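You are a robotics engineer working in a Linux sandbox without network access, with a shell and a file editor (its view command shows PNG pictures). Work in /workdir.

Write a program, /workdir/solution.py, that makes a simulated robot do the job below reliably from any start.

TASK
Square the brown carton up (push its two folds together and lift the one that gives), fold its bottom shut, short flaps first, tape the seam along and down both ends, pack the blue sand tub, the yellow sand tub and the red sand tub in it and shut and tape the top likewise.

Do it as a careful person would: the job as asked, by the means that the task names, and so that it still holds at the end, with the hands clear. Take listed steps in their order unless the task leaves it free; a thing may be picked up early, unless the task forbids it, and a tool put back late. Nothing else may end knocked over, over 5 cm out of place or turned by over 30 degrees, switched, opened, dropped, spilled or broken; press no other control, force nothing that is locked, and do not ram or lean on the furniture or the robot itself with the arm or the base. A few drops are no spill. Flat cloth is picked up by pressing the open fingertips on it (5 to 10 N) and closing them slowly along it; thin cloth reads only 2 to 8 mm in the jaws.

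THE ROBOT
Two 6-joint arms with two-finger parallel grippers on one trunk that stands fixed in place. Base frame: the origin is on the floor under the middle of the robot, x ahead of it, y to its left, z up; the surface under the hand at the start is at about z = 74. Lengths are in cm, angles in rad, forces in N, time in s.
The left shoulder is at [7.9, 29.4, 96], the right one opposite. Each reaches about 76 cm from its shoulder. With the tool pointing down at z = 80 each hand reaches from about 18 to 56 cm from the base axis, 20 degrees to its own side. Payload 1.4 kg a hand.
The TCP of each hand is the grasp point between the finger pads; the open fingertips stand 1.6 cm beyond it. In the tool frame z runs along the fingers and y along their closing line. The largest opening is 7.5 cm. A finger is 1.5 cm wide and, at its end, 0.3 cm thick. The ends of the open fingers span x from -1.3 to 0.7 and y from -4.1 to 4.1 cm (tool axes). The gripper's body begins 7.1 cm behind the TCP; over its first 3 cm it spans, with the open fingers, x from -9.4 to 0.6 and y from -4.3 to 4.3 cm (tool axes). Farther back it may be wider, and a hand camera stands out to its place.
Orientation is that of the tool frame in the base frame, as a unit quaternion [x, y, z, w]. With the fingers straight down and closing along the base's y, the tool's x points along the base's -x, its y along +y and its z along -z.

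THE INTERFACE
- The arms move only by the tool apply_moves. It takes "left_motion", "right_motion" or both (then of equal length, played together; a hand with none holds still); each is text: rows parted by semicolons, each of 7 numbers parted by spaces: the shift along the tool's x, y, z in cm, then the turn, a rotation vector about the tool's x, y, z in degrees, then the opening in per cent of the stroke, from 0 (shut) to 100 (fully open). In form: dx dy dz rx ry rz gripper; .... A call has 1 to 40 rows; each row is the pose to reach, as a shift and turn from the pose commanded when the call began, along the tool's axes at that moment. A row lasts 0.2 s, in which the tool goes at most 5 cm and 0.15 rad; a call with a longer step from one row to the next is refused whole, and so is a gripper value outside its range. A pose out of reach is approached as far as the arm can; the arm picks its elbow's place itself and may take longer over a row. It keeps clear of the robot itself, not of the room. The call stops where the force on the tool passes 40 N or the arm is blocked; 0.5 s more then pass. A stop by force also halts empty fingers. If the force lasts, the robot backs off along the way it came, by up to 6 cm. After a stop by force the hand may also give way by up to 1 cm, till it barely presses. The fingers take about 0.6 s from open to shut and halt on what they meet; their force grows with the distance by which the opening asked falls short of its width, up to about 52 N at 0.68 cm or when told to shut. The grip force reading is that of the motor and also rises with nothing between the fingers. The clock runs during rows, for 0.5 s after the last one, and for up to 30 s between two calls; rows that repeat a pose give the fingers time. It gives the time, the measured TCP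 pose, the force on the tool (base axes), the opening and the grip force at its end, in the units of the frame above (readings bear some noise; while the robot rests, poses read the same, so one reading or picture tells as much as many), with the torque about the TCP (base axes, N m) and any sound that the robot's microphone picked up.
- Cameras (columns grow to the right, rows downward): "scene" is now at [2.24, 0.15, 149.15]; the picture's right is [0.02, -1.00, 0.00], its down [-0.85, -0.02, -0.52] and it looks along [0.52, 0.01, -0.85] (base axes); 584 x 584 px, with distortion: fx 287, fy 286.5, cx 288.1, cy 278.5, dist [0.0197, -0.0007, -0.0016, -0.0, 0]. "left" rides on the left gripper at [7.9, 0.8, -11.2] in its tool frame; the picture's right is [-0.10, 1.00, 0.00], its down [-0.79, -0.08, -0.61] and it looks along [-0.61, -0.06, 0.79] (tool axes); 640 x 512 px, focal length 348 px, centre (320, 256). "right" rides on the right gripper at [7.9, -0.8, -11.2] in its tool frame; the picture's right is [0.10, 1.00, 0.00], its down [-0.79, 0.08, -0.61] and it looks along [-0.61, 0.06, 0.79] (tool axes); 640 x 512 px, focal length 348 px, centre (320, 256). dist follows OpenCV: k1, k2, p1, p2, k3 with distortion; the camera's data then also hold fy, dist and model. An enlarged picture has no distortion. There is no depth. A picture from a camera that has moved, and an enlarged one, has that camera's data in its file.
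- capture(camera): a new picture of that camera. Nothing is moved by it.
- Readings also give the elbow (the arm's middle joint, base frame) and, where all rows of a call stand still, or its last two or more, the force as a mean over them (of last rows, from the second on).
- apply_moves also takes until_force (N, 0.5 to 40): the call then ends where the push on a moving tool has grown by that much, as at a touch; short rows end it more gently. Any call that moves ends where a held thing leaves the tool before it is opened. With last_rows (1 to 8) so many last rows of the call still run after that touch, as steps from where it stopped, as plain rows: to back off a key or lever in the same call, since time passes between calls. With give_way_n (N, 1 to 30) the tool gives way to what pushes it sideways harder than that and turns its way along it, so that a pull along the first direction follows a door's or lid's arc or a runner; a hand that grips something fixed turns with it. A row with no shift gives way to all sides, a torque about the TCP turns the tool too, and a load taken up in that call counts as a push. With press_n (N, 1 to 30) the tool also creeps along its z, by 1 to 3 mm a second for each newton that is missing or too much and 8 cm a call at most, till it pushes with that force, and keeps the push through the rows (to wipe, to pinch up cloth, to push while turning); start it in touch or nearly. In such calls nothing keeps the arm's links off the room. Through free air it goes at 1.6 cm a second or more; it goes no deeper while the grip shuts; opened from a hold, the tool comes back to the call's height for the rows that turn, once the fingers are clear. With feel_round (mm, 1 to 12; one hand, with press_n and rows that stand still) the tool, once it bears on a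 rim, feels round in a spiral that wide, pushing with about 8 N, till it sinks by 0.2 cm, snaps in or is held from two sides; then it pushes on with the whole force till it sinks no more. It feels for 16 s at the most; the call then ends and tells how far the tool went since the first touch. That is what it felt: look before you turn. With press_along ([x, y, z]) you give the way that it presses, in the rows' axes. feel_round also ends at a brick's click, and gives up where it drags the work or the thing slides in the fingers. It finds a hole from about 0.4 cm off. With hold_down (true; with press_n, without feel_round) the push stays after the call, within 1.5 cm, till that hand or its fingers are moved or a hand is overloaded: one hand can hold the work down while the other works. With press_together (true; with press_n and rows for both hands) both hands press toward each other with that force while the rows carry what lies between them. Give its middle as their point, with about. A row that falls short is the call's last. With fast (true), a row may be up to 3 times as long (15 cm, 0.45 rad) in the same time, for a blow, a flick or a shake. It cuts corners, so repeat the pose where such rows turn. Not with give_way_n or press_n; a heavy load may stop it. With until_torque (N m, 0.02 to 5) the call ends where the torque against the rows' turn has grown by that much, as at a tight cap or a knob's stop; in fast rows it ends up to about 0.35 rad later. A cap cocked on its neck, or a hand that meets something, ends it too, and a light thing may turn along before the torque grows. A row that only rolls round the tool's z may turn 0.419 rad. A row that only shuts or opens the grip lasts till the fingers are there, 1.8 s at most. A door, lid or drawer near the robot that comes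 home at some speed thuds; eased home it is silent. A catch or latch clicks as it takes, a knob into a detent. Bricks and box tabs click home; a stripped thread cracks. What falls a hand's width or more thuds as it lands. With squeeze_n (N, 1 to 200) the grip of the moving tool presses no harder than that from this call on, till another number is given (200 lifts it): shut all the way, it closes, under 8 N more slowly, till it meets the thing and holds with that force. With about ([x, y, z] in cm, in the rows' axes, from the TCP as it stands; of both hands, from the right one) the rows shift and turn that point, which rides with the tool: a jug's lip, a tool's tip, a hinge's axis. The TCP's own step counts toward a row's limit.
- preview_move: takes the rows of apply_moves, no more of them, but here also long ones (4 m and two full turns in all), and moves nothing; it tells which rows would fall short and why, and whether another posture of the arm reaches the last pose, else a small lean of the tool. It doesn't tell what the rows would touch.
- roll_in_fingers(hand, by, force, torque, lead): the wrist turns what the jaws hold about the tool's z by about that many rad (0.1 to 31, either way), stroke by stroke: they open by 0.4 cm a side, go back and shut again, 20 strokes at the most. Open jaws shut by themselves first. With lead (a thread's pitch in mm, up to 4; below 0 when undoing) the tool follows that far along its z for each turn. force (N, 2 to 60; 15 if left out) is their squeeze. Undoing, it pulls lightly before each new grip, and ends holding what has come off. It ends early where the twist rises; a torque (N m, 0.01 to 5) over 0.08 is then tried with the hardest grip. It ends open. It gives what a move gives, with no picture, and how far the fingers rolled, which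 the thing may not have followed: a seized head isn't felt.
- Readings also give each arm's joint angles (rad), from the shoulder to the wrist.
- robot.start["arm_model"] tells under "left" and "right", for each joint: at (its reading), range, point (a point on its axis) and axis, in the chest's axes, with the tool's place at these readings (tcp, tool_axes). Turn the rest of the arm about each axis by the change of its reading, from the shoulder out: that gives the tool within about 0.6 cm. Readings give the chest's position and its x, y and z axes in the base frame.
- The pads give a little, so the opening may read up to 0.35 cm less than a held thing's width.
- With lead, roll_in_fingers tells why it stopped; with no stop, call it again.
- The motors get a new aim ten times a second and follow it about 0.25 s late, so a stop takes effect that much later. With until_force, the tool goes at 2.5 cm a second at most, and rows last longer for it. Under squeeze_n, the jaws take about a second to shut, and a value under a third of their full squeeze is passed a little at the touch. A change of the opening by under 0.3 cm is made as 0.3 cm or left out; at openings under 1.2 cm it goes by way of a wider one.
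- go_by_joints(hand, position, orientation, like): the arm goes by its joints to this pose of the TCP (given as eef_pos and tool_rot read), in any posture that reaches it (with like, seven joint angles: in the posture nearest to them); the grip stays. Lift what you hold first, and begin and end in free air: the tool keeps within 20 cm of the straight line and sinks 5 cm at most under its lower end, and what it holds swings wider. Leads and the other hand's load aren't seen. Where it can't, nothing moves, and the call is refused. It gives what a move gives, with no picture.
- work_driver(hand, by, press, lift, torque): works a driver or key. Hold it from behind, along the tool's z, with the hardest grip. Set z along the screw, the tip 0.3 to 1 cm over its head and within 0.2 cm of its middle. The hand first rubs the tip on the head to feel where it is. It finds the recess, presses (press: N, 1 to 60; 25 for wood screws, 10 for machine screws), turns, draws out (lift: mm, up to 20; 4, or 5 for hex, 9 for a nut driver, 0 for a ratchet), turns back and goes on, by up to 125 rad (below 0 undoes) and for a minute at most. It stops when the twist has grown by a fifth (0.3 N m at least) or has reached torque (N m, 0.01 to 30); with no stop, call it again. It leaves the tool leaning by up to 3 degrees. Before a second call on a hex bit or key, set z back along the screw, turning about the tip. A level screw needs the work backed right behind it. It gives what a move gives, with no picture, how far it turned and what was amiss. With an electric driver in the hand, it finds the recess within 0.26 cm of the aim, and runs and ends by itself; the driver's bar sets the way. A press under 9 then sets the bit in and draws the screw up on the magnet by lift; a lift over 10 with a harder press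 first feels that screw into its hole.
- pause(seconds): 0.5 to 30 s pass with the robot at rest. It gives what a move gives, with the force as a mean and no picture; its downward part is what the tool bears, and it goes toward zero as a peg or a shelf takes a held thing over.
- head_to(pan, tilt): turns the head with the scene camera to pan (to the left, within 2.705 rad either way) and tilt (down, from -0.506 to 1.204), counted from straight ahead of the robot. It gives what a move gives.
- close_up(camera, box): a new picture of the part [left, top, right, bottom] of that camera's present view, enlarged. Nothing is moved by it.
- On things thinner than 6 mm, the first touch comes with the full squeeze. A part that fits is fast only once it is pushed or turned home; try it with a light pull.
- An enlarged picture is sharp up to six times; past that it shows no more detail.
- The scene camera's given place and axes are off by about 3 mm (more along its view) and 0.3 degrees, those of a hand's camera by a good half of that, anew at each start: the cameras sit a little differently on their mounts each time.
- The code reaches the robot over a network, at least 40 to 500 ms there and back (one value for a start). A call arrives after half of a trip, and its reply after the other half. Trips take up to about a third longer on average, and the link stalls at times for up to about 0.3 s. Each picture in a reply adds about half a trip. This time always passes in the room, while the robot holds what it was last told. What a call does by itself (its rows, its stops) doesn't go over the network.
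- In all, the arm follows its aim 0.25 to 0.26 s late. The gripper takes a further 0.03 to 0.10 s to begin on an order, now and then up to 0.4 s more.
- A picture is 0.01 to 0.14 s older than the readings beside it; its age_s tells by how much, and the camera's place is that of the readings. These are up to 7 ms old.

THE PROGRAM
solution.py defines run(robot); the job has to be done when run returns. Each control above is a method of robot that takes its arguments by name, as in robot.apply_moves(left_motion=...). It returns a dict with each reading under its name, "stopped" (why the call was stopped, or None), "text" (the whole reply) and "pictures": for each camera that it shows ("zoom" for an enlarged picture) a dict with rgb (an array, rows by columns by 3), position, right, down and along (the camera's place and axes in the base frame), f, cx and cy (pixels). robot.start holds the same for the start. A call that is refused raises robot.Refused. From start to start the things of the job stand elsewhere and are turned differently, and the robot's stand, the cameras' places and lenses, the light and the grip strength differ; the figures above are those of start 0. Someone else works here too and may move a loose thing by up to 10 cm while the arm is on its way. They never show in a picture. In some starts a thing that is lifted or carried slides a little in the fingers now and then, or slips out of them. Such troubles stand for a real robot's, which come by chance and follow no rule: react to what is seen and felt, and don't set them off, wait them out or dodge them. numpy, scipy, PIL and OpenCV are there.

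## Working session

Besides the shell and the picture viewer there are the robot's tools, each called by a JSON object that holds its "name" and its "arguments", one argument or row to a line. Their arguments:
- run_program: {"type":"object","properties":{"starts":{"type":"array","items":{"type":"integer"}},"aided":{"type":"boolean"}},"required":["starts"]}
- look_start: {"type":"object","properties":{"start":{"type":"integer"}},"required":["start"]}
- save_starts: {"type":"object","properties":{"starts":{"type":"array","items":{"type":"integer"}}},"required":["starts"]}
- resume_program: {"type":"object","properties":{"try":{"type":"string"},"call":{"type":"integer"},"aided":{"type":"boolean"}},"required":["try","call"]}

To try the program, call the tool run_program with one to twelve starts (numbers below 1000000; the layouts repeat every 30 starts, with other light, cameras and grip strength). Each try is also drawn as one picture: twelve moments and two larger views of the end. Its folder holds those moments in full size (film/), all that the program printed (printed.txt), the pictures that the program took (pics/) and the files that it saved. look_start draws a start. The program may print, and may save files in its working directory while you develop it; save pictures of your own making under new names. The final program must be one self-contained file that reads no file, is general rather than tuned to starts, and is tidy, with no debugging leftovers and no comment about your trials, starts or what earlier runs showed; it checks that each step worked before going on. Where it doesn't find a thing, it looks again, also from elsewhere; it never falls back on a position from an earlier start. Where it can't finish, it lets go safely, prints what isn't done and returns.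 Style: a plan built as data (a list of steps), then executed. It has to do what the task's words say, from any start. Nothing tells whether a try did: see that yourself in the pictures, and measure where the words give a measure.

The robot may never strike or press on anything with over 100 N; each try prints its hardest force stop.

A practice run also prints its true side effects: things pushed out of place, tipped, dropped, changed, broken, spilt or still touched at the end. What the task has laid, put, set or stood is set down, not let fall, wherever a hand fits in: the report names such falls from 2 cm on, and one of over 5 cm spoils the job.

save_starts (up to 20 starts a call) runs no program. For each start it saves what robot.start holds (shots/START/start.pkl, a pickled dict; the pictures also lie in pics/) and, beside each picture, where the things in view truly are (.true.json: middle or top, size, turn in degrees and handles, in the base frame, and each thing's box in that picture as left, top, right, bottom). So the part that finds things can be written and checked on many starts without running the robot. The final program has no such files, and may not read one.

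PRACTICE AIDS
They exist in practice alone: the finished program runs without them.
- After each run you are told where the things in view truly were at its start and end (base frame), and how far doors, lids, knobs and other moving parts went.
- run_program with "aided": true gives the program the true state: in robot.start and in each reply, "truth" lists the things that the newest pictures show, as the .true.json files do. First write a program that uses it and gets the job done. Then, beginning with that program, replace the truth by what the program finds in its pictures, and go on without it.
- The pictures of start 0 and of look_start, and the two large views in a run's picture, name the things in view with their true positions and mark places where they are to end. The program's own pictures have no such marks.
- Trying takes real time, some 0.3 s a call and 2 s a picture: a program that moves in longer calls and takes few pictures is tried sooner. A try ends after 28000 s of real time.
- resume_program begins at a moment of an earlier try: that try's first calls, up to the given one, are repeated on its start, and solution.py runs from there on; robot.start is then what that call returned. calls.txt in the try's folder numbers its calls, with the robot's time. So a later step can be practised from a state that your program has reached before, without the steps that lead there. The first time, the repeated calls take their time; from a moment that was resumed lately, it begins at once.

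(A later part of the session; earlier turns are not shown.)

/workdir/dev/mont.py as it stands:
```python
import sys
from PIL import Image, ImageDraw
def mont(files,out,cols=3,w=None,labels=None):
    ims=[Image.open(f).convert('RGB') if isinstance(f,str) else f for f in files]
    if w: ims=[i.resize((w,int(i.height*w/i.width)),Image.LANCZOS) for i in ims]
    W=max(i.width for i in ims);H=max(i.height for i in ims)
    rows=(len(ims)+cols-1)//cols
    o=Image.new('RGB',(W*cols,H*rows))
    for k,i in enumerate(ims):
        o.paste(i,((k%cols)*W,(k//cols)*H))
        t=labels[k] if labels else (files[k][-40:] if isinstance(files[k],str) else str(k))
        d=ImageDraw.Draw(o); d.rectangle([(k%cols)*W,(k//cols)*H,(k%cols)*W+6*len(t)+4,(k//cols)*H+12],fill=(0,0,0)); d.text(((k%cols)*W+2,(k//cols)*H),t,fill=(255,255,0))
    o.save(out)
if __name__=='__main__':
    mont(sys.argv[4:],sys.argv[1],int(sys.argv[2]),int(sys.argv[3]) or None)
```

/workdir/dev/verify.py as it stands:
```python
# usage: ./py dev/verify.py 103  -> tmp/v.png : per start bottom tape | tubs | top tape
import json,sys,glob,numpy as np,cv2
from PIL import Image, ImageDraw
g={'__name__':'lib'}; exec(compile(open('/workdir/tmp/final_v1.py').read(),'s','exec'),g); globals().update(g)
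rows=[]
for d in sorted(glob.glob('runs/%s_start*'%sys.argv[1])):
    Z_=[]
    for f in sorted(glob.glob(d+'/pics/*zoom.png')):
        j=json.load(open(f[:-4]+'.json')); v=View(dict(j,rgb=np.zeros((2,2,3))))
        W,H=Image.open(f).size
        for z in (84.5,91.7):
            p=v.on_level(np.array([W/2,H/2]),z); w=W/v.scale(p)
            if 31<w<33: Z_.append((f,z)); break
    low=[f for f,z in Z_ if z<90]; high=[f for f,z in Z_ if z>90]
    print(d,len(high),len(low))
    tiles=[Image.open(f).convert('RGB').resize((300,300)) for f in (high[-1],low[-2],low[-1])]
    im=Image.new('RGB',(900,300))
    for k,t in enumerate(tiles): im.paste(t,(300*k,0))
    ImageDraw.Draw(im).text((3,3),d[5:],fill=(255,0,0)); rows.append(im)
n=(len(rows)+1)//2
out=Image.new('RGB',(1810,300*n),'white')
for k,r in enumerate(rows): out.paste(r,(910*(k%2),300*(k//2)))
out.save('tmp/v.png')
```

View /workdir/tmp/v.png

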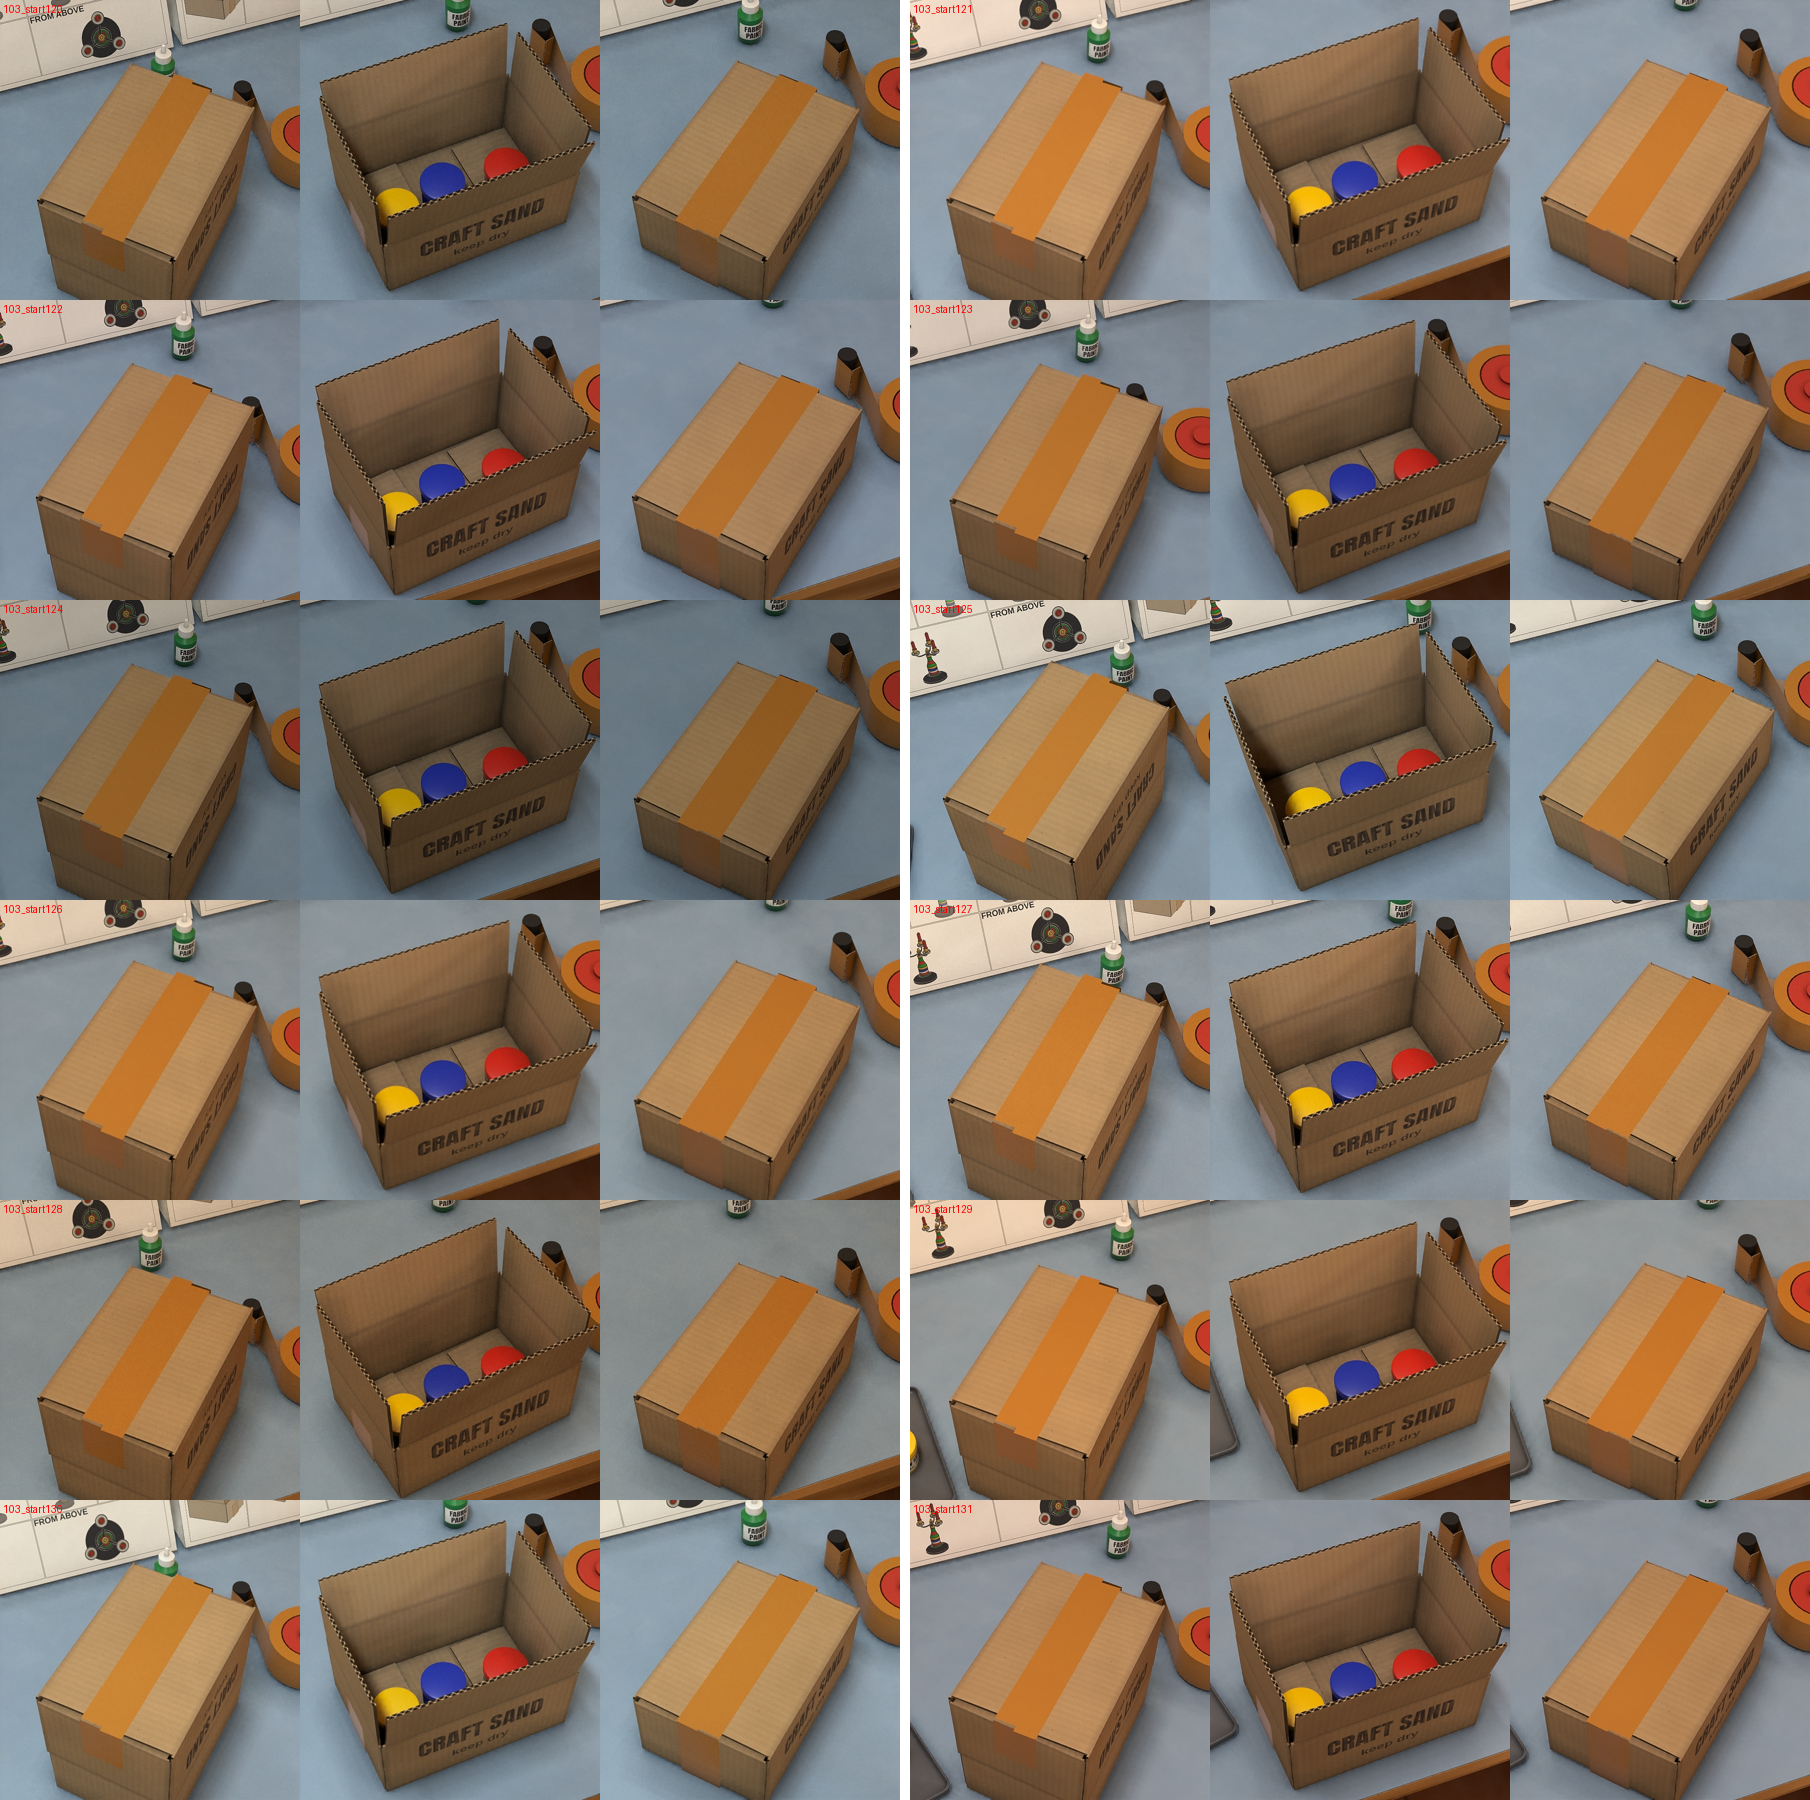

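```bash
cd /workdir && F=""; for d in runs/103_start*; do F="$F $(ls $d/pics/*_right.png | tail -1)"; done; ./py dev/mont.py tmp/m.png 4 420 $F; for s in 121 124; do awk '{print $3}' runs/103_start$s/calls.txt | uniq -c | awk '{print substr($2,1,2) $1}' > tmp/c$s.txt; done; diff tmp/c121.txt tmp/c124.txt | tr '\n' ' ' | cut -c1-600; echo; ls runs/103_start124/pics | grep "png" | grep "left\|right" | tr '\n' ' '; echo;  ls runs/103_start121/pics | grep "png" | grep "left\|right" | tr '\n' ' '; cat runs/103_start124/printed.txt
```

```text
1c1 < s608 --- > s635 

000_left.png 000_right.png 256_right.png 271_right.png 307_right.png 433_left.png 445_right.png 465_right.png 483_left.png 495_right.png 589_right.png 648_right.png 662_right.png 
000_left.png 000_right.png 256_right.png 292_right.png 421_left.png 433_right.png 453_right.png 471_left.png 483_right.png 577_right.png 637_right.png The carton is packed and taped.
```

View /workdir/tmp/m.png

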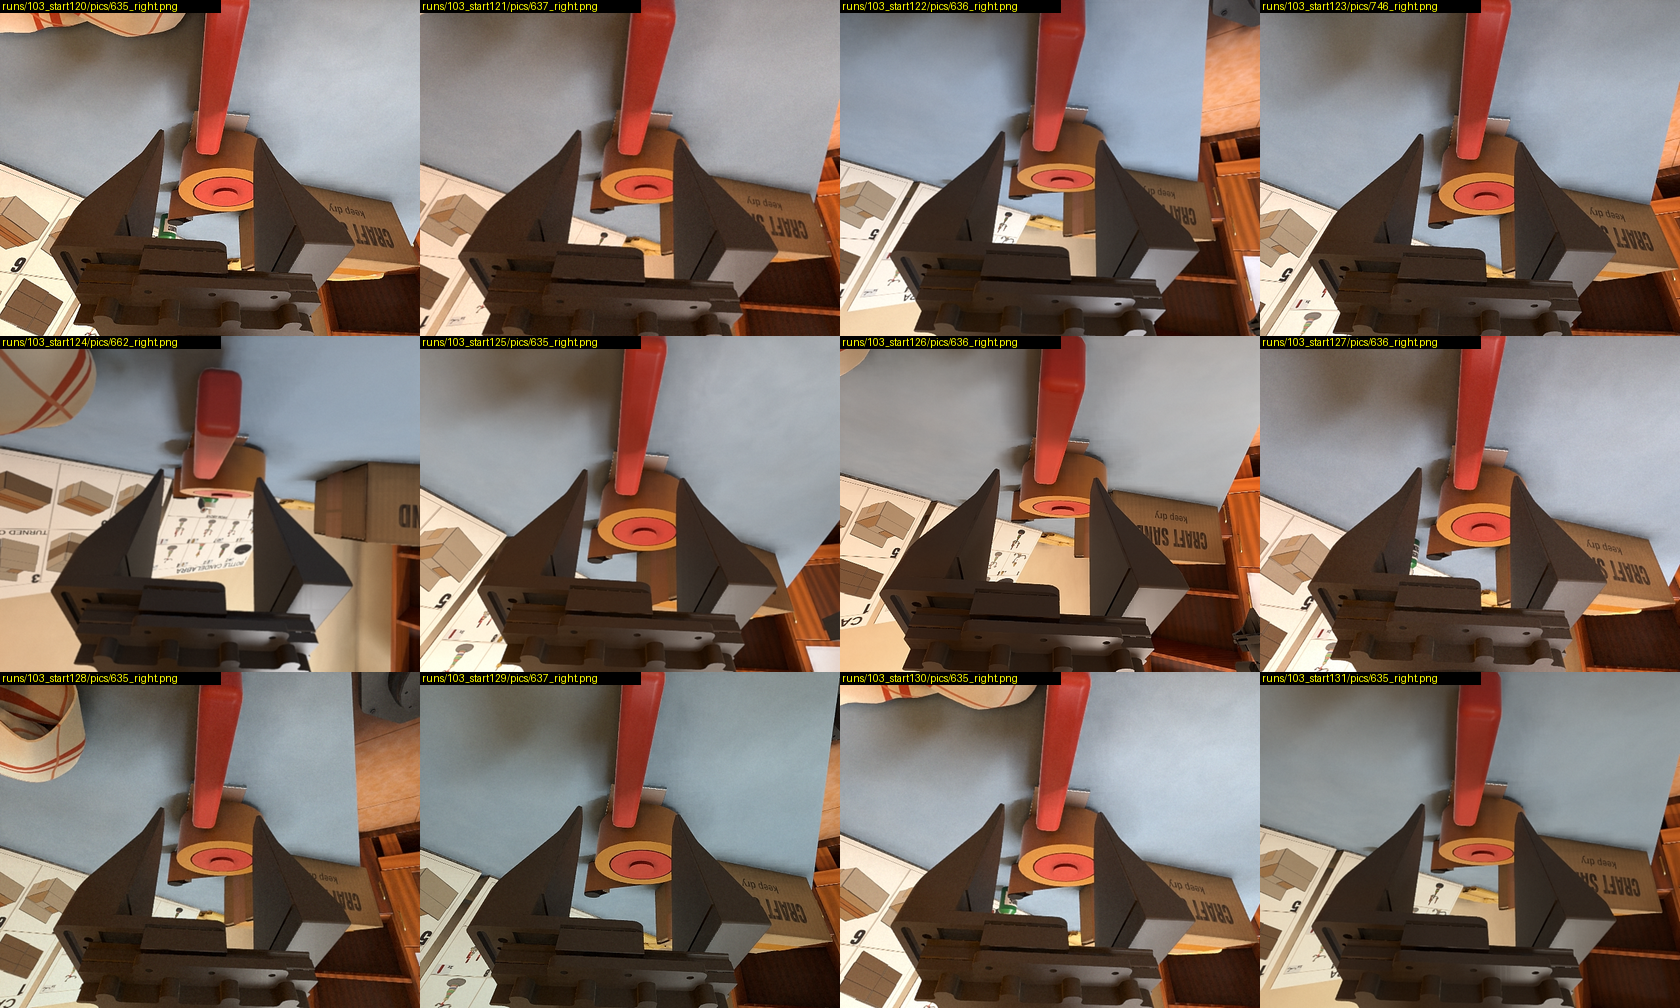

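```bash
cd /workdir && cat > tmp/u.py <<'E'
from PIL import Image, ImageEnhance
T=[('103_start124/pics/662_right.png',(470,180,640,330)),('103_start122/pics/636_right.png',(300,240,470,390)),('103_start125/pics/635_right.png',(290,280,460,430)),('103_start128/pics/635_right.png',(300,260,470,410))]
out=Image.new('RGB',(4*425,375))
for k,(f,b) in enumerate(T):
    out.paste(ImageEnhance.Brightness(Image.open('runs/'+f).convert('RGB').crop(b).rotate(180).resize((425,375),Image.LANCZOS)).enhance(1.7),(425*k,0))
out.save('tmp/m.png')
E
./py tmp/u.py
```

```text
(no output)
```

View /workdir/tmp/m.png

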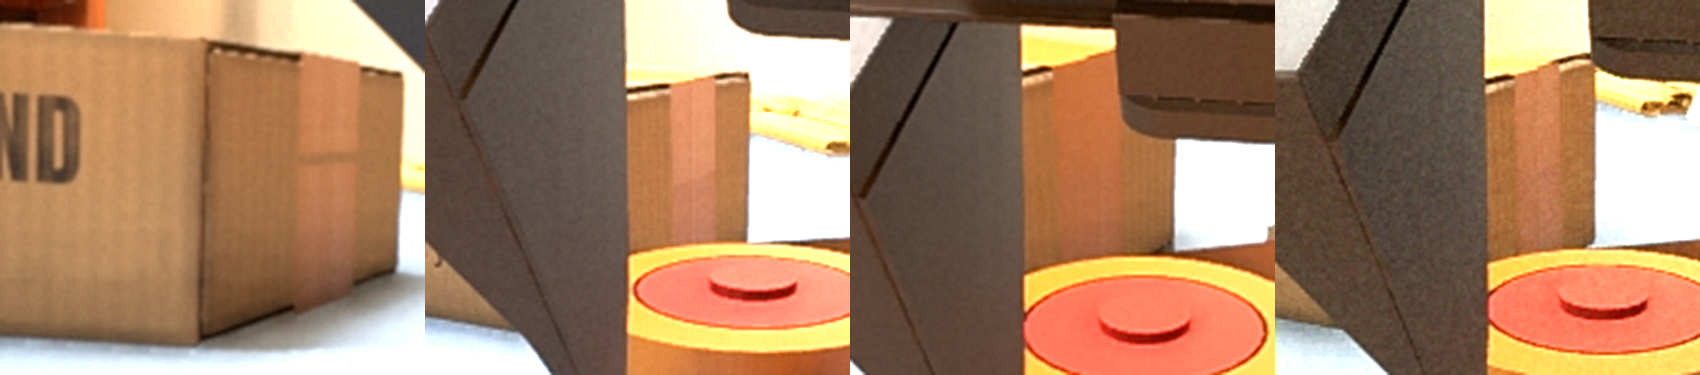

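{"name": "run_program", "arguments": {
  "starts": [132,133,134,135,136,137,138,139]
}}

```text
start 132: the program ran to its end; ended at 1224 s after 608 calls; force stops 0; side effects: none; picture: runs/104_start132/film.png
truly, at the start (base frame, cm): blue sand tub middle [43.3, 20.0, 76.5], turned -103.0 degrees; brown carton inside top [40.1, -14.4, 81.8], turned -103.0 degrees; yellow sand tub middle [47.0, 10.9, 76.5], turned -66.0 degrees; red sand tub middle [52.4, 19.2, 76.5], turned -97.0 degrees; brown carton left bottom flap middle [36.9, -10.1, 74.8], turned to 0.0 degrees (shut 90.0, open 0.0); brown carton front bottom flap middle [35.8, -13.4, 74.2], turned to 0.0 degrees (shut 90.0, open 0.0); folded yellow t-shirt middle [46.8, 40.8, 77.1], turned -89.0 degrees; brown carton back bottom flap middle [32.4, -28.0, 75.1], turned to 0.0 degrees (shut 90.0, open 0.0); folded yellow t-shirt middle [47.9, 40.1, 75.0], turned -91.0 degrees; brown carton left wall middle [45.2, -12.0, 74.8], turned to 2.0 degrees (shut 90.0, open 0.0); brown carton back wall middle [41.0, -30.1, 75.1], turned to 178.0 degrees (shut 90.0, open 0.0); brown carton left top flap middle [53.5, -14.0, 74.8], turned to 0.0 degrees (shut 90.0, open 0.0); brown carton front top flap middle [53.1, -17.5, 74.2], turned to 0.0 degrees (shut 90.0, open 0.0); brown carton back top flap middle [49.7, -32.1, 75.1], turned to 0.0 degrees (shut 90.0, open 0.0)
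truly, at the end (base frame, cm): brown carton middle [53.5, -12.5, 79.2], turned -50.0 degrees; red sand tub middle [51.4, -23.1, 76.8], turned 166.0 degrees; folded yellow t-shirt middle [46.8, 40.8, 77.1], turned -89.0 degrees; folded yellow t-shirt middle [47.9, 40.1, 75.0], turned -91.0 degrees; brown carton back wall middle [41.9, -22.5, 79.2], turned to 91.2 degrees (shut 90.0, open 0.0); tea towel middle [47.7, -68.9, 76.1], its own corners [[36.5, -69.5, 74.1], [45.6, -73.7, 74.1], [60.5, -71.2, 74.1], [46.2, -71.6, 79.9]], 20% lying open; brown carton back top flap middle [44.8, -20.1, 84.3], turned to 90.2 degrees (shut 90.0, open 0.0); order tray middle [47.7, 15.7, 74.6], turned -85.0 degrees; brown carton right top flap middle [52.3, -23.2, 83.9], turned to 89.9 degrees (shut 90.0, open 0.0)
truly, parts that move: brown carton left bottom flap turns from 90 (shut) to 0 (open) degrees: 0 at the start, 0 to 145.8 on the way, 89.7 at the end; brown carton front bottom flap turns from 90 (shut) to 0 (open) degrees: 0 at the start, -34.8 to 90.3 on the way, 89.9 at the end; brown carton back bottom flap turns from 90 (shut) to 0 (open) degrees: 0 at the start, -18.9 to 90.3 on the way, 90 at the end; brown carton left wall turns from 90 (shut) to 0 (open) degrees: 2 at the start, 2 to 135 on the way, 88.8 at the end; brown carton back wall turns from 90 (shut) to 0 (open) degrees: 178 at the start, 45 to 178 on the way, 91.2 at the end; brown carton left top flap turns from 90 (shut) to 0 (open) degrees: 0 at the start, 0 to 121.4 on the way, 89.9 at the end; brown carton front top flap turns from 90 (shut) to 0 (open) degrees: 0 at the start, -21.4 to 90.3 on the way, 90.3 at the end; brown carton back top flap turns from 90 (shut) to 0 (open) degrees: 0 at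 the start, -34 to 90.3 on the way, 90.2 at the end
The carton is packed and taped.

start 133: the program ran to its end; ended at 1315 s after 651 calls; force stops 0; side effects: none; picture: runs/104_start133/film.png
truly, at the start (base frame, cm): brown carton middle [46.2, -16.7, 74.2], turned -86.0 degrees; blue sand tub middle [48.0, 13.7, 76.5], turned -95.0 degrees; brown carton inside top [41.8, -17.0, 81.8], turned -86.0 degrees; yellow sand tub middle [53.0, 5.2, 76.5], turned -58.0 degrees; red sand tub middle [57.2, 14.1, 76.5], turned -88.0 degrees; brown carton front bottom flap middle [37.3, -17.3, 74.2], turned to 0.0 degrees (shut 90.0, open 0.0); brown carton left bottom flap middle [37.5, -13.7, 74.8], turned to 0.0 degrees (shut 90.0, open 0.0); brown carton back bottom flap middle [38.3, -32.2, 75.1], turned to 0.0 degrees (shut 90.0, open 0.0); brown carton left wall middle [46.0, -13.2, 74.8], turned to 2.0 degrees (shut 90.0, open 0.0); brown carton back wall middle [47.2, -31.6, 75.1], turned to 178.0 degrees (shut 90.0, open 0.0); folded yellow t-shirt middle [51.8, 35.8, 77.1], turned -89.0 degrees; brown carton left top flap middle [54.5, -12.6, 74.8], turned to 0.0 degrees (shut 90.0, open 0.0); brown carton front top flap middle [55.1, -16.1, 74.2], turned to 0.0 degrees (shut 90.0, open 0.0); folded yellow t-shirt middle [52.9, 35.1, 75.0], turned -91.0 degrees; brown carton back top flap middle [56.0, -31.1, 75.1], turned to 0.0 degrees (shut 90.0, open 0.0); order tray middle [53.0, 10.0, 74.6], turned -76.0 degrees
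truly, at the end (base frame, cm): red sand tub middle [52.0, -26.5, 76.8], turned -101.0 degrees; folded yellow t-shirt middle [51.8, 35.8, 77.1], turned -89.0 degrees; brown carton back wall middle [42.5, -26.2, 79.2], turned to 91.1 degrees (shut 90.0, open 0.0); brown carton back top flap middle [45.3, -23.7, 84.3], turned to 90.2 degrees (shut 90.0, open 0.0); folded yellow t-shirt middle [52.9, 35.1, 75.0], turned -91.0 degrees; brown carton right top flap middle [53.0, -26.6, 83.9], turned to 89.9 degrees (shut 90.0, open 0.0); brown carton back bottom flap middle [45.3, -23.7, 74.2], turned to 90.0 degrees (shut 90.0, open 0.0); brown carton left top flap middle [43.3, -15.5, 83.9], turned to 89.9 degrees (shut 90.0, open 0.0); red tape gun middle [55.5, -56.4, 76.9], turned 10.0 degrees; brown carton right wall middle [55.5, -29.4, 79.2], turned to 88.9 degrees (shut 90.0, open 0.0)
truly, parts that move: brown carton front bottom flap turns from 90 (shut) to 0 (open) degrees: 0 at the start, -35.7 to 90.3 on the way, 90 at the end; brown carton left bottom flap turns from 90 (shut) to 0 (open) degrees: 0 at the start, 0 to 146 on the way, 89.7 at the end; brown carton back bottom flap turns from 90 (shut) to 0 (open) degrees: 0 at the start, -19.6 to 90.3 on the way, 90 at the end; brown carton left wall turns from 90 (shut) to 0 (open) degrees: 2 at the start, 2 to 135 on the way, 88.9 at the end; brown carton back wall turns from 90 (shut) to 0 (open) degrees: 178 at the start, 45 to 178 on the way, 91.1 at the end; brown carton left top flap turns from 90 (shut) to 0 (open) degrees: 0 at the start, 0 to 125.5 on the way, 89.9 at the end; brown carton front top flap turns from 90 (shut) to 0 (open) degrees: 0 at the start, -23.1 to 90.3 on the way, 90.2 at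 the end; brown carton back top flap turns from 90 (shut) to 0 (open) degrees: 0 at the start, -34.4 to 90.3 on the way, 90.2 at the end
Trouble with "square the carton": the flat carton slid from under the left finger.
The carton is packed and taped.

start 134: the program ran to its end; ended at 1323 s after 594 calls; force stops 0; side effects: none; picture: runs/104_start134/film.png
truly, at the start (base frame, cm): blue sand tub middle [49.5, 3.7, 76.5], turned -109.0 degrees; brown carton inside top [47.0, -26.0, 81.8], turned -90.0 degrees; yellow sand tub middle [52.3, -5.7, 76.5], turned -71.0 degrees; red sand tub middle [58.5, 2.0, 76.5], turned -102.0 degrees; folded yellow t-shirt middle [51.8, 25.8, 77.1], turned -89.0 degrees; brown carton left bottom flap middle [43.0, -22.5, 74.8], turned to 0.0 degrees (shut 90.0, open 0.0); folded yellow t-shirt middle [52.9, 25.1, 75.0], turned -91.0 degrees; brown carton front bottom flap middle [42.6, -26.0, 74.2], turned to 0.0 degrees (shut 90.0, open 0.0); brown carton left wall middle [51.5, -22.5, 74.8], turned to 2.0 degrees (shut 90.0, open 0.0); brown carton back bottom flap middle [42.6, -41.0, 75.1], turned to 0.0 degrees (shut 90.0, open 0.0); order tray middle [53.5, -1.0, 74.6], turned -90.0 degrees; brown carton back wall middle [51.5, -41.0, 75.1], turned to 178.0 degrees (shut 90.0, open 0.0); brown carton left top flap middle [60.0, -22.5, 74.8], turned to 0.0 degrees (shut 90.0, open 0.0); brown carton front top flap middle [60.4, -26.0, 74.2], turned to 0.0 degrees (shut 90.0, open 0.0); white dish middle [72.5, 28.0, 75.1], turned -90.0 degrees
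truly, at the end (base frame, cm): brown carton middle [53.5, -21.7, 79.2], turned -48.0 degrees; blue sand tub middle [48.5, -26.1, 76.4], turned 71.0 degrees; yellow sand tub middle [43.0, -22.7, 76.8], turned 44.0 degrees; red sand tub middle [51.4, -31.8, 76.8], turned -168.0 degrees; brown carton back wall middle [42.2, -32.2, 79.2], turned to 91.1 degrees (shut 90.0, open 0.0); brown carton back top flap middle [45.0, -29.6, 84.3], turned to 90.2 degrees (shut 90.0, open 0.0); brown carton left top flap middle [43.0, -21.4, 83.9], turned to 89.9 degrees (shut 90.0, open 0.0); brown carton right top flap middle [52.7, -32.5, 83.9], turned to 89.9 degrees (shut 90.0, open 0.0); brown carton back bottom flap middle [45.0, -29.6, 74.2], turned to 90.0 degrees (shut 90.0, open 0.0); folded yellow t-shirt middle [51.8, 25.8, 77.1], turned -89.0 degrees; brown carton left wall middle [40.4, -18.6, 79.2], turned to 88.9 degrees (shut 90.0, open 0.0); brown carton front top flap middle [50.6, -24.3, 84.3], turned to 90.2 degrees (shut 90.0, open 0.0); folded yellow t-shirt middle [52.9, 25.1, 75.0], turned -91.0 degrees; brown carton right wall middle [55.3, -35.3, 79.2], turned to 88.9 degrees (shut 90.0, open 0.0); brown carton left bottom flap middle [43.0, -21.4, 74.5], turned to 89.7 degrees (shut 90.0, open 0.0)
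truly, parts that move: brown carton left bottom flap turns from 90 (shut) to 0 (open) degrees: 0 at the start, 0 to 144.7 on the way, 89.7 at the end; brown carton front bottom flap turns from 90 (shut) to 0 (open) degrees: 0 at the start, -35 to 90.3 on the way, 90 at the end; brown carton left wall turns from 90 (shut) to 0 (open) degrees: 2 at the start, 2 to 135 on the way, 88.9 at the end; brown carton back bottom flap turns from 90 (shut) to 0 (open) degrees: 0 at the start, -19.6 to 90.3 on the way, 90 at the end; brown carton back wall turns from 90 (shut) to 0 (open) degrees: 178 at the start, 45 to 178 on the way, 91.1 at the end; brown carton left top flap turns from 90 (shut) to 0 (open) degrees: 0 at the start, 0 to 124.7 on the way, 89.9 at the end; brown carton front top flap turns from 90 (shut) to 0 (open) degrees: 0 at the start, -24 to 90.3 on the way, 90.2 at the end; brown carton back top flap turns from 90 (shut) to 0 (open) degrees: 0 at the start, -34.8 to 90.3 on the way, 90.2 at the end
The carton is packed and taped.

start 135: the program ran to its end; ended at 1300 s after 598 calls; force stops 0; side effects: none; picture: runs/104_start135/film.png
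truly, at the start (base frame, cm): brown carton middle [47.5, -21.6, 74.2], turned -70.0 degrees; blue sand tub middle [48.9, 9.4, 76.5], turned -111.0 degrees; brown carton inside top [43.3, -23.1, 81.8], turned -70.0 degrees; yellow sand tub middle [51.4, -0.1, 76.5], turned -73.0 degrees; red sand tub middle [57.9, 7.4, 76.5], turned -104.0 degrees; brown carton left bottom flap middle [38.3, -21.2, 74.8], turned to 0.0 degrees (shut 90.0, open 0.0); brown carton front bottom flap middle [39.1, -24.6, 74.2], turned to 0.0 degrees (shut 90.0, open 0.0); brown carton left wall middle [46.3, -18.3, 74.8], turned to 2.0 degrees (shut 90.0, open 0.0); brown carton left top flap middle [54.2, -15.3, 74.8], turned to 0.0 degrees (shut 90.0, open 0.0); brown carton front top flap middle [55.8, -18.5, 74.2], turned to 0.0 degrees (shut 90.0, open 0.0); brown carton back bottom flap middle [44.3, -38.7, 75.1], turned to 0.0 degrees (shut 90.0, open 0.0); brown carton back wall middle [52.7, -35.6, 75.1], turned to 178.0 degrees (shut 90.0, open 0.0); folded yellow t-shirt middle [51.8, 30.8, 77.1], turned -89.0 degrees; folded yellow t-shirt middle [52.9, 30.1, 75.0], turned -91.0 degrees; order tray middle [52.8, 4.6, 74.6], turned -92.0 degrees; brown carton back top flap middle [61.0, -32.6, 75.1], turned to 0.0 degrees (shut 90.0, open 0.0)
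truly, at the end (base frame, cm): blue sand tub middle [47.5, -21.4, 76.4], turned -30.0 degrees; yellow sand tub middle [42.4, -17.1, 76.8], turned 50.0 degrees; red sand tub middle [51.1, -27.9, 76.8], turned -178.0 degrees; brown carton back wall middle [41.4, -27.1, 79.2], turned to 91.2 degrees (shut 90.0, open 0.0); brown carton back top flap middle [44.4, -24.7, 84.3], turned to 90.2 degrees (shut 90.0, open 0.0); folded yellow t-shirt middle [51.8, 30.8, 77.1], turned -89.0 degrees; folded yellow t-shirt middle [52.9, 30.1, 75.0], turned -91.0 degrees; brown carton right top flap middle [51.9, -27.9, 83.9], turned to 89.9 degrees (shut 90.0, open 0.0); brown carton left top flap middle [42.7, -16.3, 83.9], turned to 89.9 degrees (shut 90.0, open 0.0); brown carton right wall middle [54.3, -30.8, 79.2], turned to 88.8 degrees (shut 90.0, open 0.0)
truly, parts that move: brown carton left bottom flap turns from 90 (shut) to 0 (open) degrees: 0 at the start, 0 to 145.4 on the way, 89.7 at the end; brown carton front bottom flap turns from 90 (shut) to 0 (open) degrees: 0 at the start, -35.3 to 90.3 on the way, 90 at the end; brown carton left wall turns from 90 (shut) to 0 (open) degrees: 2 at the start, 2 to 135 on the way, 88.8 at the end; brown carton left top flap turns from 90 (shut) to 0 (open) degrees: 0 at the start, 0 to 128.1 on the way, 89.9 at the end; brown carton front top flap turns from 90 (shut) to 0 (open) degrees: 0 at the start, -23 to 90.3 on the way, 90.2 at the end; brown carton back bottom flap turns from 90 (shut) to 0 (open) degrees: 0 at the start, -18.6 to 90.3 on the way, 90 at the end; brown carton back wall turns from 90 (shut) to 0 (open) degrees: 178 at the start, 45 to 178 on the way, 91.2 at the end; brown carton back top flap turns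 from 90 (shut) to 0 (open) degrees: 0 at the start, -34.4 to 90.3 on the way, 90.2 at the end
The carton is packed and taped.

start 136: the program ran to its end; ended at 1220 s after 608 calls; force stops 0; side effects: none; picture: runs/104_start136/film.png
truly, at the start (base frame, cm): blue sand tub middle [50.5, 14.3, 76.5], turned -126.0 degrees; brown carton inside top [44.2, -18.5, 81.8], turned -105.0 degrees; yellow sand tub middle [50.4, 4.5, 76.5], turned -89.0 degrees; red sand tub middle [58.6, 10.0, 76.5], turned -119.0 degrees; brown carton left bottom flap middle [41.2, -14.1, 74.8], turned to 0.0 degrees (shut 90.0, open 0.0); brown carton front bottom flap middle [39.9, -17.4, 74.2], turned to 0.0 degrees (shut 90.0, open 0.0); folded yellow t-shirt middle [51.8, 35.8, 77.1], turned -89.0 degrees; brown carton back bottom flap middle [36.2, -31.9, 75.1], turned to 0.0 degrees (shut 90.0, open 0.0); folded yellow t-shirt middle [52.9, 35.1, 75.0], turned -91.0 degrees; brown carton left wall middle [49.4, -16.2, 74.8], turned to 2.0 degrees (shut 90.0, open 0.0); brown carton back wall middle [44.8, -34.1, 75.1], turned to 178.0 degrees (shut 90.0, open 0.0); brown carton left top flap middle [57.6, -18.3, 74.8], turned to 0.0 degrees (shut 90.0, open 0.0); brown carton back top flap middle [53.4, -36.3, 75.1], turned to 0.0 degrees (shut 90.0, open 0.0); order tray middle [52.9, 8.6, 74.6], turned -107.0 degrees; white dish middle [72.5, 38.0, 75.1], turned -90.0 degrees
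truly, at the end (base frame, cm): brown carton middle [53.3, -17.2, 79.2], turned -51.0 degrees; red sand tub middle [51.1, -27.5, 76.8], turned -157.0 degrees; brown carton back wall middle [41.5, -27.1, 79.2], turned to 91.2 degrees (shut 90.0, open 0.0); folded yellow t-shirt middle [51.8, 35.8, 77.1], turned -89.0 degrees; brown carton back top flap middle [44.5, -24.7, 84.3], turned to 90.2 degrees (shut 90.0, open 0.0); folded yellow t-shirt middle [52.9, 35.1, 75.0], turned -91.0 degrees; brown carton right top flap middle [52.0, -27.9, 83.9], turned to 89.9 degrees (shut 90.0, open 0.0); brown carton back bottom flap middle [44.5, -24.7, 74.2], turned to 90.0 degrees (shut 90.0, open 0.0); brown carton left top flap middle [42.8, -16.4, 83.9], turned to 89.9 degrees (shut 90.0, open 0.0); brown carton right wall middle [54.5, -30.8, 79.2], turned to 88.8 degrees (shut 90.0, open 0.0); brown carton front top flap middle [50.3, -19.6, 84.3], turned to 90.3 degrees (shut 90.0, open 0.0)
truly, parts that move: brown carton left bottom flap turns from 90 (shut) to 0 (open) degrees: 0 at the start, 0 to 145.8 on the way, 89.7 at the end; brown carton front bottom flap turns from 90 (shut) to 0 (open) degrees: 0 at the start, -34.8 to 90.3 on the way, 89.9 at the end; brown carton back bottom flap turns from 90 (shut) to 0 (open) degrees: 0 at the start, -20.1 to 90.3 on the way, 90 at the end; brown carton left wall turns from 90 (shut) to 0 (open) degrees: 2 at the start, 2 to 135 on the way, 88.8 at the end; brown carton back wall turns from 90 (shut) to 0 (open) degrees: 178 at the start, 45 to 178 on the way, 91.2 at the end; brown carton left top flap turns from 90 (shut) to 0 (open) degrees: 0 at the start, 0 to 123.7 on the way, 89.9 at the end; brown carton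 back top flap turns from 90 (shut) to 0 (open) degrees: 0 at the start, -34.2 to 90.3 on the way, 90.2 at the end; brown carton front top flap turns from 90 (shut) to 0 (open) degrees: 0 at the start, -22.9 to 90.3 on the way, 90.3 at the end
The carton is packed and taped.

start 137: the program ran to its end; ended at 612 s after 349 calls; force stops 0; side effects: none; picture: runs/104_start137/film.png
truly, at the start (base frame, cm): brown carton middle [54.2, -23.5, 74.2], turned -105.0 degrees; blue sand tub middle [49.8, 7.0, 76.5], turned -88.0 degrees; brown carton inside top [49.9, -22.3, 81.8], turned -105.0 degrees; yellow sand tub middle [55.7, -0.9, 76.5], turned -51.0 degrees; red sand tub middle [58.8, 8.5, 76.5], turned -81.0 degrees; order tray middle [55.2, 4.0, 74.6], turned -69.0 degrees; brown carton left bottom flap middle [47.0, -17.9, 74.8], turned to 0.0 degrees (shut 90.0, open 0.0); brown carton front bottom flap middle [45.7, -21.2, 74.2], turned to 0.0 degrees (shut 90.0, open 0.0); brown carton back bottom flap middle [41.7, -35.6, 75.1], turned to 0.0 degrees (shut 90.0, open 0.0); brown carton left wall middle [55.2, -20.1, 74.8], turned to 2.0 degrees (shut 90.0, open 0.0); folded yellow t-shirt middle [56.8, 30.8, 77.1], turned -89.0 degrees; folded yellow t-shirt middle [57.9, 30.1, 75.0], turned -91.0 degrees; brown carton back wall middle [50.3, -38.0, 75.1], turned to 178.0 degrees (shut 90.0, open 0.0); brown carton left top flap middle [63.3, -22.3, 74.8], turned to 0.0 degrees (shut 90.0, open 0.0); brown carton front top flap middle [62.8, -25.8, 74.2], turned to 0.0 degrees (shut 90.0, open 0.0)
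truly, at the end (base frame, cm): brown carton middle [45.5, -29.1, 86.6], turned -47.0 degrees; blue sand tub middle [49.8, 7.0, 76.5], turned -88.0 degrees; yellow sand tub middle [55.8, -0.2, 76.5], turned -54.0 degrees; red sand tub middle [58.8, 8.5, 76.5], turned -81.0 degrees; brown carton front bottom flap middle [47.7, -27.1, 94.0], turned to 52.3 degrees (shut 90.0, open 0.0); brown carton front top flap middle [45.5, -29.1, 77.8], turned to 1.1 degrees (shut 90.0, open 0.0); brown carton left bottom flap middle [46.1, -18.6, 91.5], turned to 87.6 degrees (shut 90.0, open 0.0); brown carton right bottom flap middle [56.2, -29.4, 91.3], turned to 90.6 degrees (shut 90.0, open 0.0); folded yellow t-shirt middle [56.8, 30.8, 77.1], turned -89.0 degrees; red tape gun middle [58.4, -59.1, 78.9], turned -179.0 degrees; brown carton left wall middle [43.5, -15.8, 86.6], turned to 89.3 degrees (shut 90.0, open 0.0); folded yellow t-shirt middle [57.9, 30.1, 75.0], turned -91.0 degrees; brown carton right wall middle [58.8, -32.2, 86.6], turned to 89.3 degrees (shut 90.0, open 0.0)
truly, parts that move: brown carton left bottom flap turns from 90 (shut) to 0 (open) degrees: 0 at the start, -0.5 to 140.1 on the way, 87.6 at the end; brown carton front bottom flap turns from 90 (shut) to 0 (open) degrees: 0 at the start, -34.9 to 90.2 on the way, 52.3 at the end; brown carton back bottom flap turns from 90 (shut) to 0 (open) degrees: 0 at the start, -19.4 to 90.3 on the way, 52.4 at the end; brown carton left wall turns from 90 (shut) to 0 (open) degrees: 2 at the start, 2 to 135 on the way, 89.3 at the end; brown carton back wall turns from 90 (shut) to 0 (open) degrees: 178 at the start, 45 to 178 on the way, 90.7 at the end; brown carton left top flap turns from 90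 (shut) to 0 (open) degrees: 0 at the start, 0 to 0 on the way, 0 at the end; brown carton front top flap turns from 90 (shut) to 0 (open) degrees: 0 at the start, -2.6 to 3.6 on the way, 1.1 at the end; brown carton right bottom flap turns from 90 (shut) to 0 (open) degrees: -0 at the start, -0 to 150 on the way, 90.6 at the end
Trouble with "tape the bottom": a move was stopped: stopped in row 26 (right hand): the held thing left the tool; the commanded pose is now the measured one.
Trouble with "lay the gun ready for the bottom": nothing of the colour sought is in view.
Cannot check "lay the gun ready for the bottom": nothing of the colour sought is in view.
Trouble with "lay the gun ready for the bottom": nothing of the colour sought is in view.
Cannot check "lay the gun ready for the bottom": nothing of the colour sought is in view.
Trouble with "lay the gun ready for the bottom": nothing of the colour sought is in view.
Cannot check "lay the gun ready for the bottom": nothing of the colour sought is in view.
Trouble with "lay the gun ready for the bottom": nothing of the colour sought is in view.
Cannot check "lay the gun ready for the bottom": nothing of the colour sought is in view.
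Not done: lay the gun ready for the bottom; turn the carton for taping its bottom; tape the bottom; turn the carton back; lay the carton down; stand the carton upright; spread the long top flaps; pack the blue tub; pack the yellow tub; pack the red tub; fold the short top flaps; fold the near top flap; fold the far top flap; lay the gun ready for the top; turn the carton for taping its top; tape the top; put the gun back.

start 138: the program ran to its end; ended at 1440 s after 741 calls; force stops 1, the hardest at 40 N; side effects: none; picture: runs/104_start138/film.png
truly, at the start (base frame, cm): blue sand tub middle [46.9, 14.5, 76.5], turned -98.0 degrees; brown carton inside top [42.9, -18.3, 81.8], turned -89.0 degrees; yellow sand tub middle [51.4, 5.8, 76.5], turned -61.0 degrees; red sand tub middle [56.1, 14.5, 76.5], turned -92.0 degrees; brown carton left bottom flap middle [38.9, -14.8, 74.8], turned to 0.0 degrees (shut 90.0, open 0.0); brown carton front bottom flap middle [38.5, -18.3, 74.2], turned to 0.0 degrees (shut 90.0, open 0.0); brown carton left wall middle [47.3, -14.7, 74.8], turned to 2.0 degrees (shut 90.0, open 0.0); brown carton back bottom flap middle [38.7, -33.3, 75.1], turned to 0.0 degrees (shut 90.0, open 0.0); brown carton back wall middle [47.6, -33.2, 75.1], turned to 178.0 degrees (shut 90.0, open 0.0); brown carton left top flap middle [55.8, -14.6, 74.8], turned to 0.0 degrees (shut 90.0, open 0.0); brown carton front top flap middle [56.3, -18.1, 74.2], turned to 0.0 degrees (shut 90.0, open 0.0); brown carton back top flap middle [56.4, -33.1, 75.1], turned to 0.0 degrees (shut 90.0, open 0.0); folded yellow t-shirt middle [51.8, 35.8, 77.1], turned -89.0 degrees; folded yellow t-shirt middle [52.9, 35.1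, 75.0], turned -91.0 degrees; order tray middle [51.7, 10.6, 74.6], turned -80.0 degrees
truly, at the end (base frame, cm): red sand tub middle [51.2, -27.4, 76.8], turned -104.0 degrees; brown carton back wall middle [41.6, -27.4, 79.2], turned to 91.2 degrees (shut 90.0, open 0.0); folded yellow t-shirt middle [51.8, 35.8, 77.1], turned -89.0 degrees; brown carton back top flap middle [44.5, -24.8, 84.3], turned to 90.2 degrees (shut 90.0, open 0.0); folded yellow t-shirt middle [52.9, 35.1, 75.0], turned -91.0 degrees; brown carton right top flap middle [52.1, -27.7, 83.9], turned to 89.9 degrees (shut 90.0, open 0.0); brown carton back bottom flap middle [44.5, -24.8, 74.2], turned to 90.0 degrees (shut 90.0, open 0.0); brown carton left top flap middle [42.4, -16.6, 83.9], turned to 89.9 degrees (shut 90.0, open 0.0); brown carton right wall middle [54.7, -30.5, 79.2], turned to 88.8 degrees (shut 90.0, open 0.0); brown carton front top flap middle [50.1, -19.5, 84.3], turned to 90.2 degrees (shut 90.0, open 0.0)
truly, parts that move: brown carton left bottom flap turns from 90 (shut) to 0 (open) degrees: 0 at the start, 0 to 144.4 on the way, 89.7 at the end; brown carton front bottom flap turns from 90 (shut) to 0 (open) degrees: 0 at the start, -35 to 90.3 on the way, 90 at the end; brown carton left wall turns from 90 (shut) to 0 (open) degrees: 2 at the start, 2 to 135 on the way, 88.8 at the end; brown carton back bottom flap turns from 90 (shut) to 0 (open) degrees: 0 at the start, -19.4 to 90.3 on the way, 90 at the end; brown carton back wall turns from 90 (shut) to 0 (open) degrees: 178 at the start, 45 to 178 on the way, 91.2 at the end; brown carton left top flap turns from 90 (shut) to 0 (open) degrees: 0 at the start, 0 to 127.9 on the way, 89.9 at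 the end; brown carton front top flap turns from 90 (shut) to 0 (open) degrees: 0 at the start, -22.6 to 90.3 on the way, 90.2 at the end; brown carton back top flap turns from 90 (shut) to 0 (open) degrees: 0 at the start, -34.1 to 90.3 on the way, 90.2 at the end
Trouble with "tape the bottom": the tape does not stick to the end wall.
Trouble with "tape the bottom": the tape does not stick to the end wall.
While recovering: a move was stopped: stopped in row 2 (right hand): the force on the tool passed its limit at 40 N (the readings are from after the stop); the commanded pose is now the measured one
The carton is packed and taped.

start 139: the program ran to its end; ended at 1301 s after 655 calls; force stops 0; side effects: none; picture: runs/104_start139/film.png
truly, at the start (base frame, cm): brown carton middle [51.3, -14.9, 74.2], turned -86.0 degrees; blue sand tub middle [54.3, 18.6, 76.5], turned -120.0 degrees; brown carton inside top [46.9, -15.2, 81.8], turned -86.0 degrees; yellow sand tub middle [55.2, 8.8, 76.5], turned -82.0 degrees; red sand tub middle [62.8, 15.2, 76.5], turned -113.0 degrees; brown carton left bottom flap middle [42.6, -12.0, 74.8], turned to 0.0 degrees (shut 90.0, open 0.0); brown carton front bottom flap middle [42.4, -15.5, 74.2], turned to 0.0 degrees (shut 90.0, open 0.0); brown carton left wall middle [51.1, -11.4, 74.8], turned to 2.0 degrees (shut 90.0, open 0.0); order tray middle [57.3, 13.2, 74.6], turned -101.0 degrees; brown carton back bottom flap middle [43.5, -30.5, 75.1], turned to 0.0 degrees (shut 90.0, open 0.0); brown carton left top flap middle [59.5, -10.8, 74.8], turned to 0.0 degrees (shut 90.0, open 0.0); brown carton back wall middle [52.3, -29.8, 75.1], turned to 178.0 degrees (shut 90.0, open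 0.0); brown carton front top flap middle [60.2, -14.3, 74.2], turned to 0.0 degrees (shut 90.0, open 0.0); folded yellow t-shirt middle [56.8, 40.8, 77.1], turned -89.0 degrees
truly, at the end (base frame, cm): brown carton middle [56.1, -14.3, 79.2], turned -51.0 degrees; red sand tub middle [53.9, -25.0, 76.8], turned -153.0 degrees; brown carton back wall middle [44.4, -24.2, 79.2], turned to 91.0 degrees (shut 90.0, open 0.0); folded yellow t-shirt middle [56.8, 40.8, 77.1], turned -89.0 degrees; brown carton back top flap middle [47.3, -21.8, 84.3], turned to 90.2 degrees (shut 90.0, open 0.0); folded yellow t-shirt middle [57.9, 40.1, 75.0], turned -91.0 degrees; brown carton right top flap middle [54.8, -25.0, 83.9], turned to 90.0 degrees (shut 90.0, open 0.0)
truly, parts that move: brown carton left bottom flap turns from 90 (shut) to 0 (open) degrees: 0 at the start, 0 to 146.3 on the way, 89.7 at the end; brown carton front bottom flap turns from 90 (shut) to 0 (open) degrees: 0 at the start, -34.8 to 90.3 on the way, 89.9 at the end; brown carton left wall turns from 90 (shut) to 0 (open) degrees: 2 at the start, 2 to 135 on the way, 89 at the end; brown carton back bottom flap turns from 90 (shut) to 0 (open) degrees: 0 at the start, -18.3 to 90.3 on the way, 90 at the end; brown carton left top flap turns from 90 (shut) to 0 (open) degrees: 0 at the start, 0 to 124.2 on the way, 90 at the end; brown carton back wall turns from 90 (shut) to 0 (open) degrees: 178 at the start, 45 to 178 on the way, 91 at the end; brown carton front top flap turns from 90 (shut) to 0 (open) degrees: 0 at the start, -22.5 to 90.3 on the way, 90.3 at the end; brown carton back top flap turns from 90 (shut) to 0 (open) degrees: 0 at the start, -33.9 to 90.3 on the way, 90.2 at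 the end
Trouble with "pack the blue tub": a move was stopped: stopped in row 4 (right hand): the held thing left the tool; the commanded pose is now the measured one.
Trouble with "tape the top": a move was stopped: stopped in row 1 (right hand): the held thing left the tool; the commanded pose is now the measured one.
The carton is packed and taped.
```

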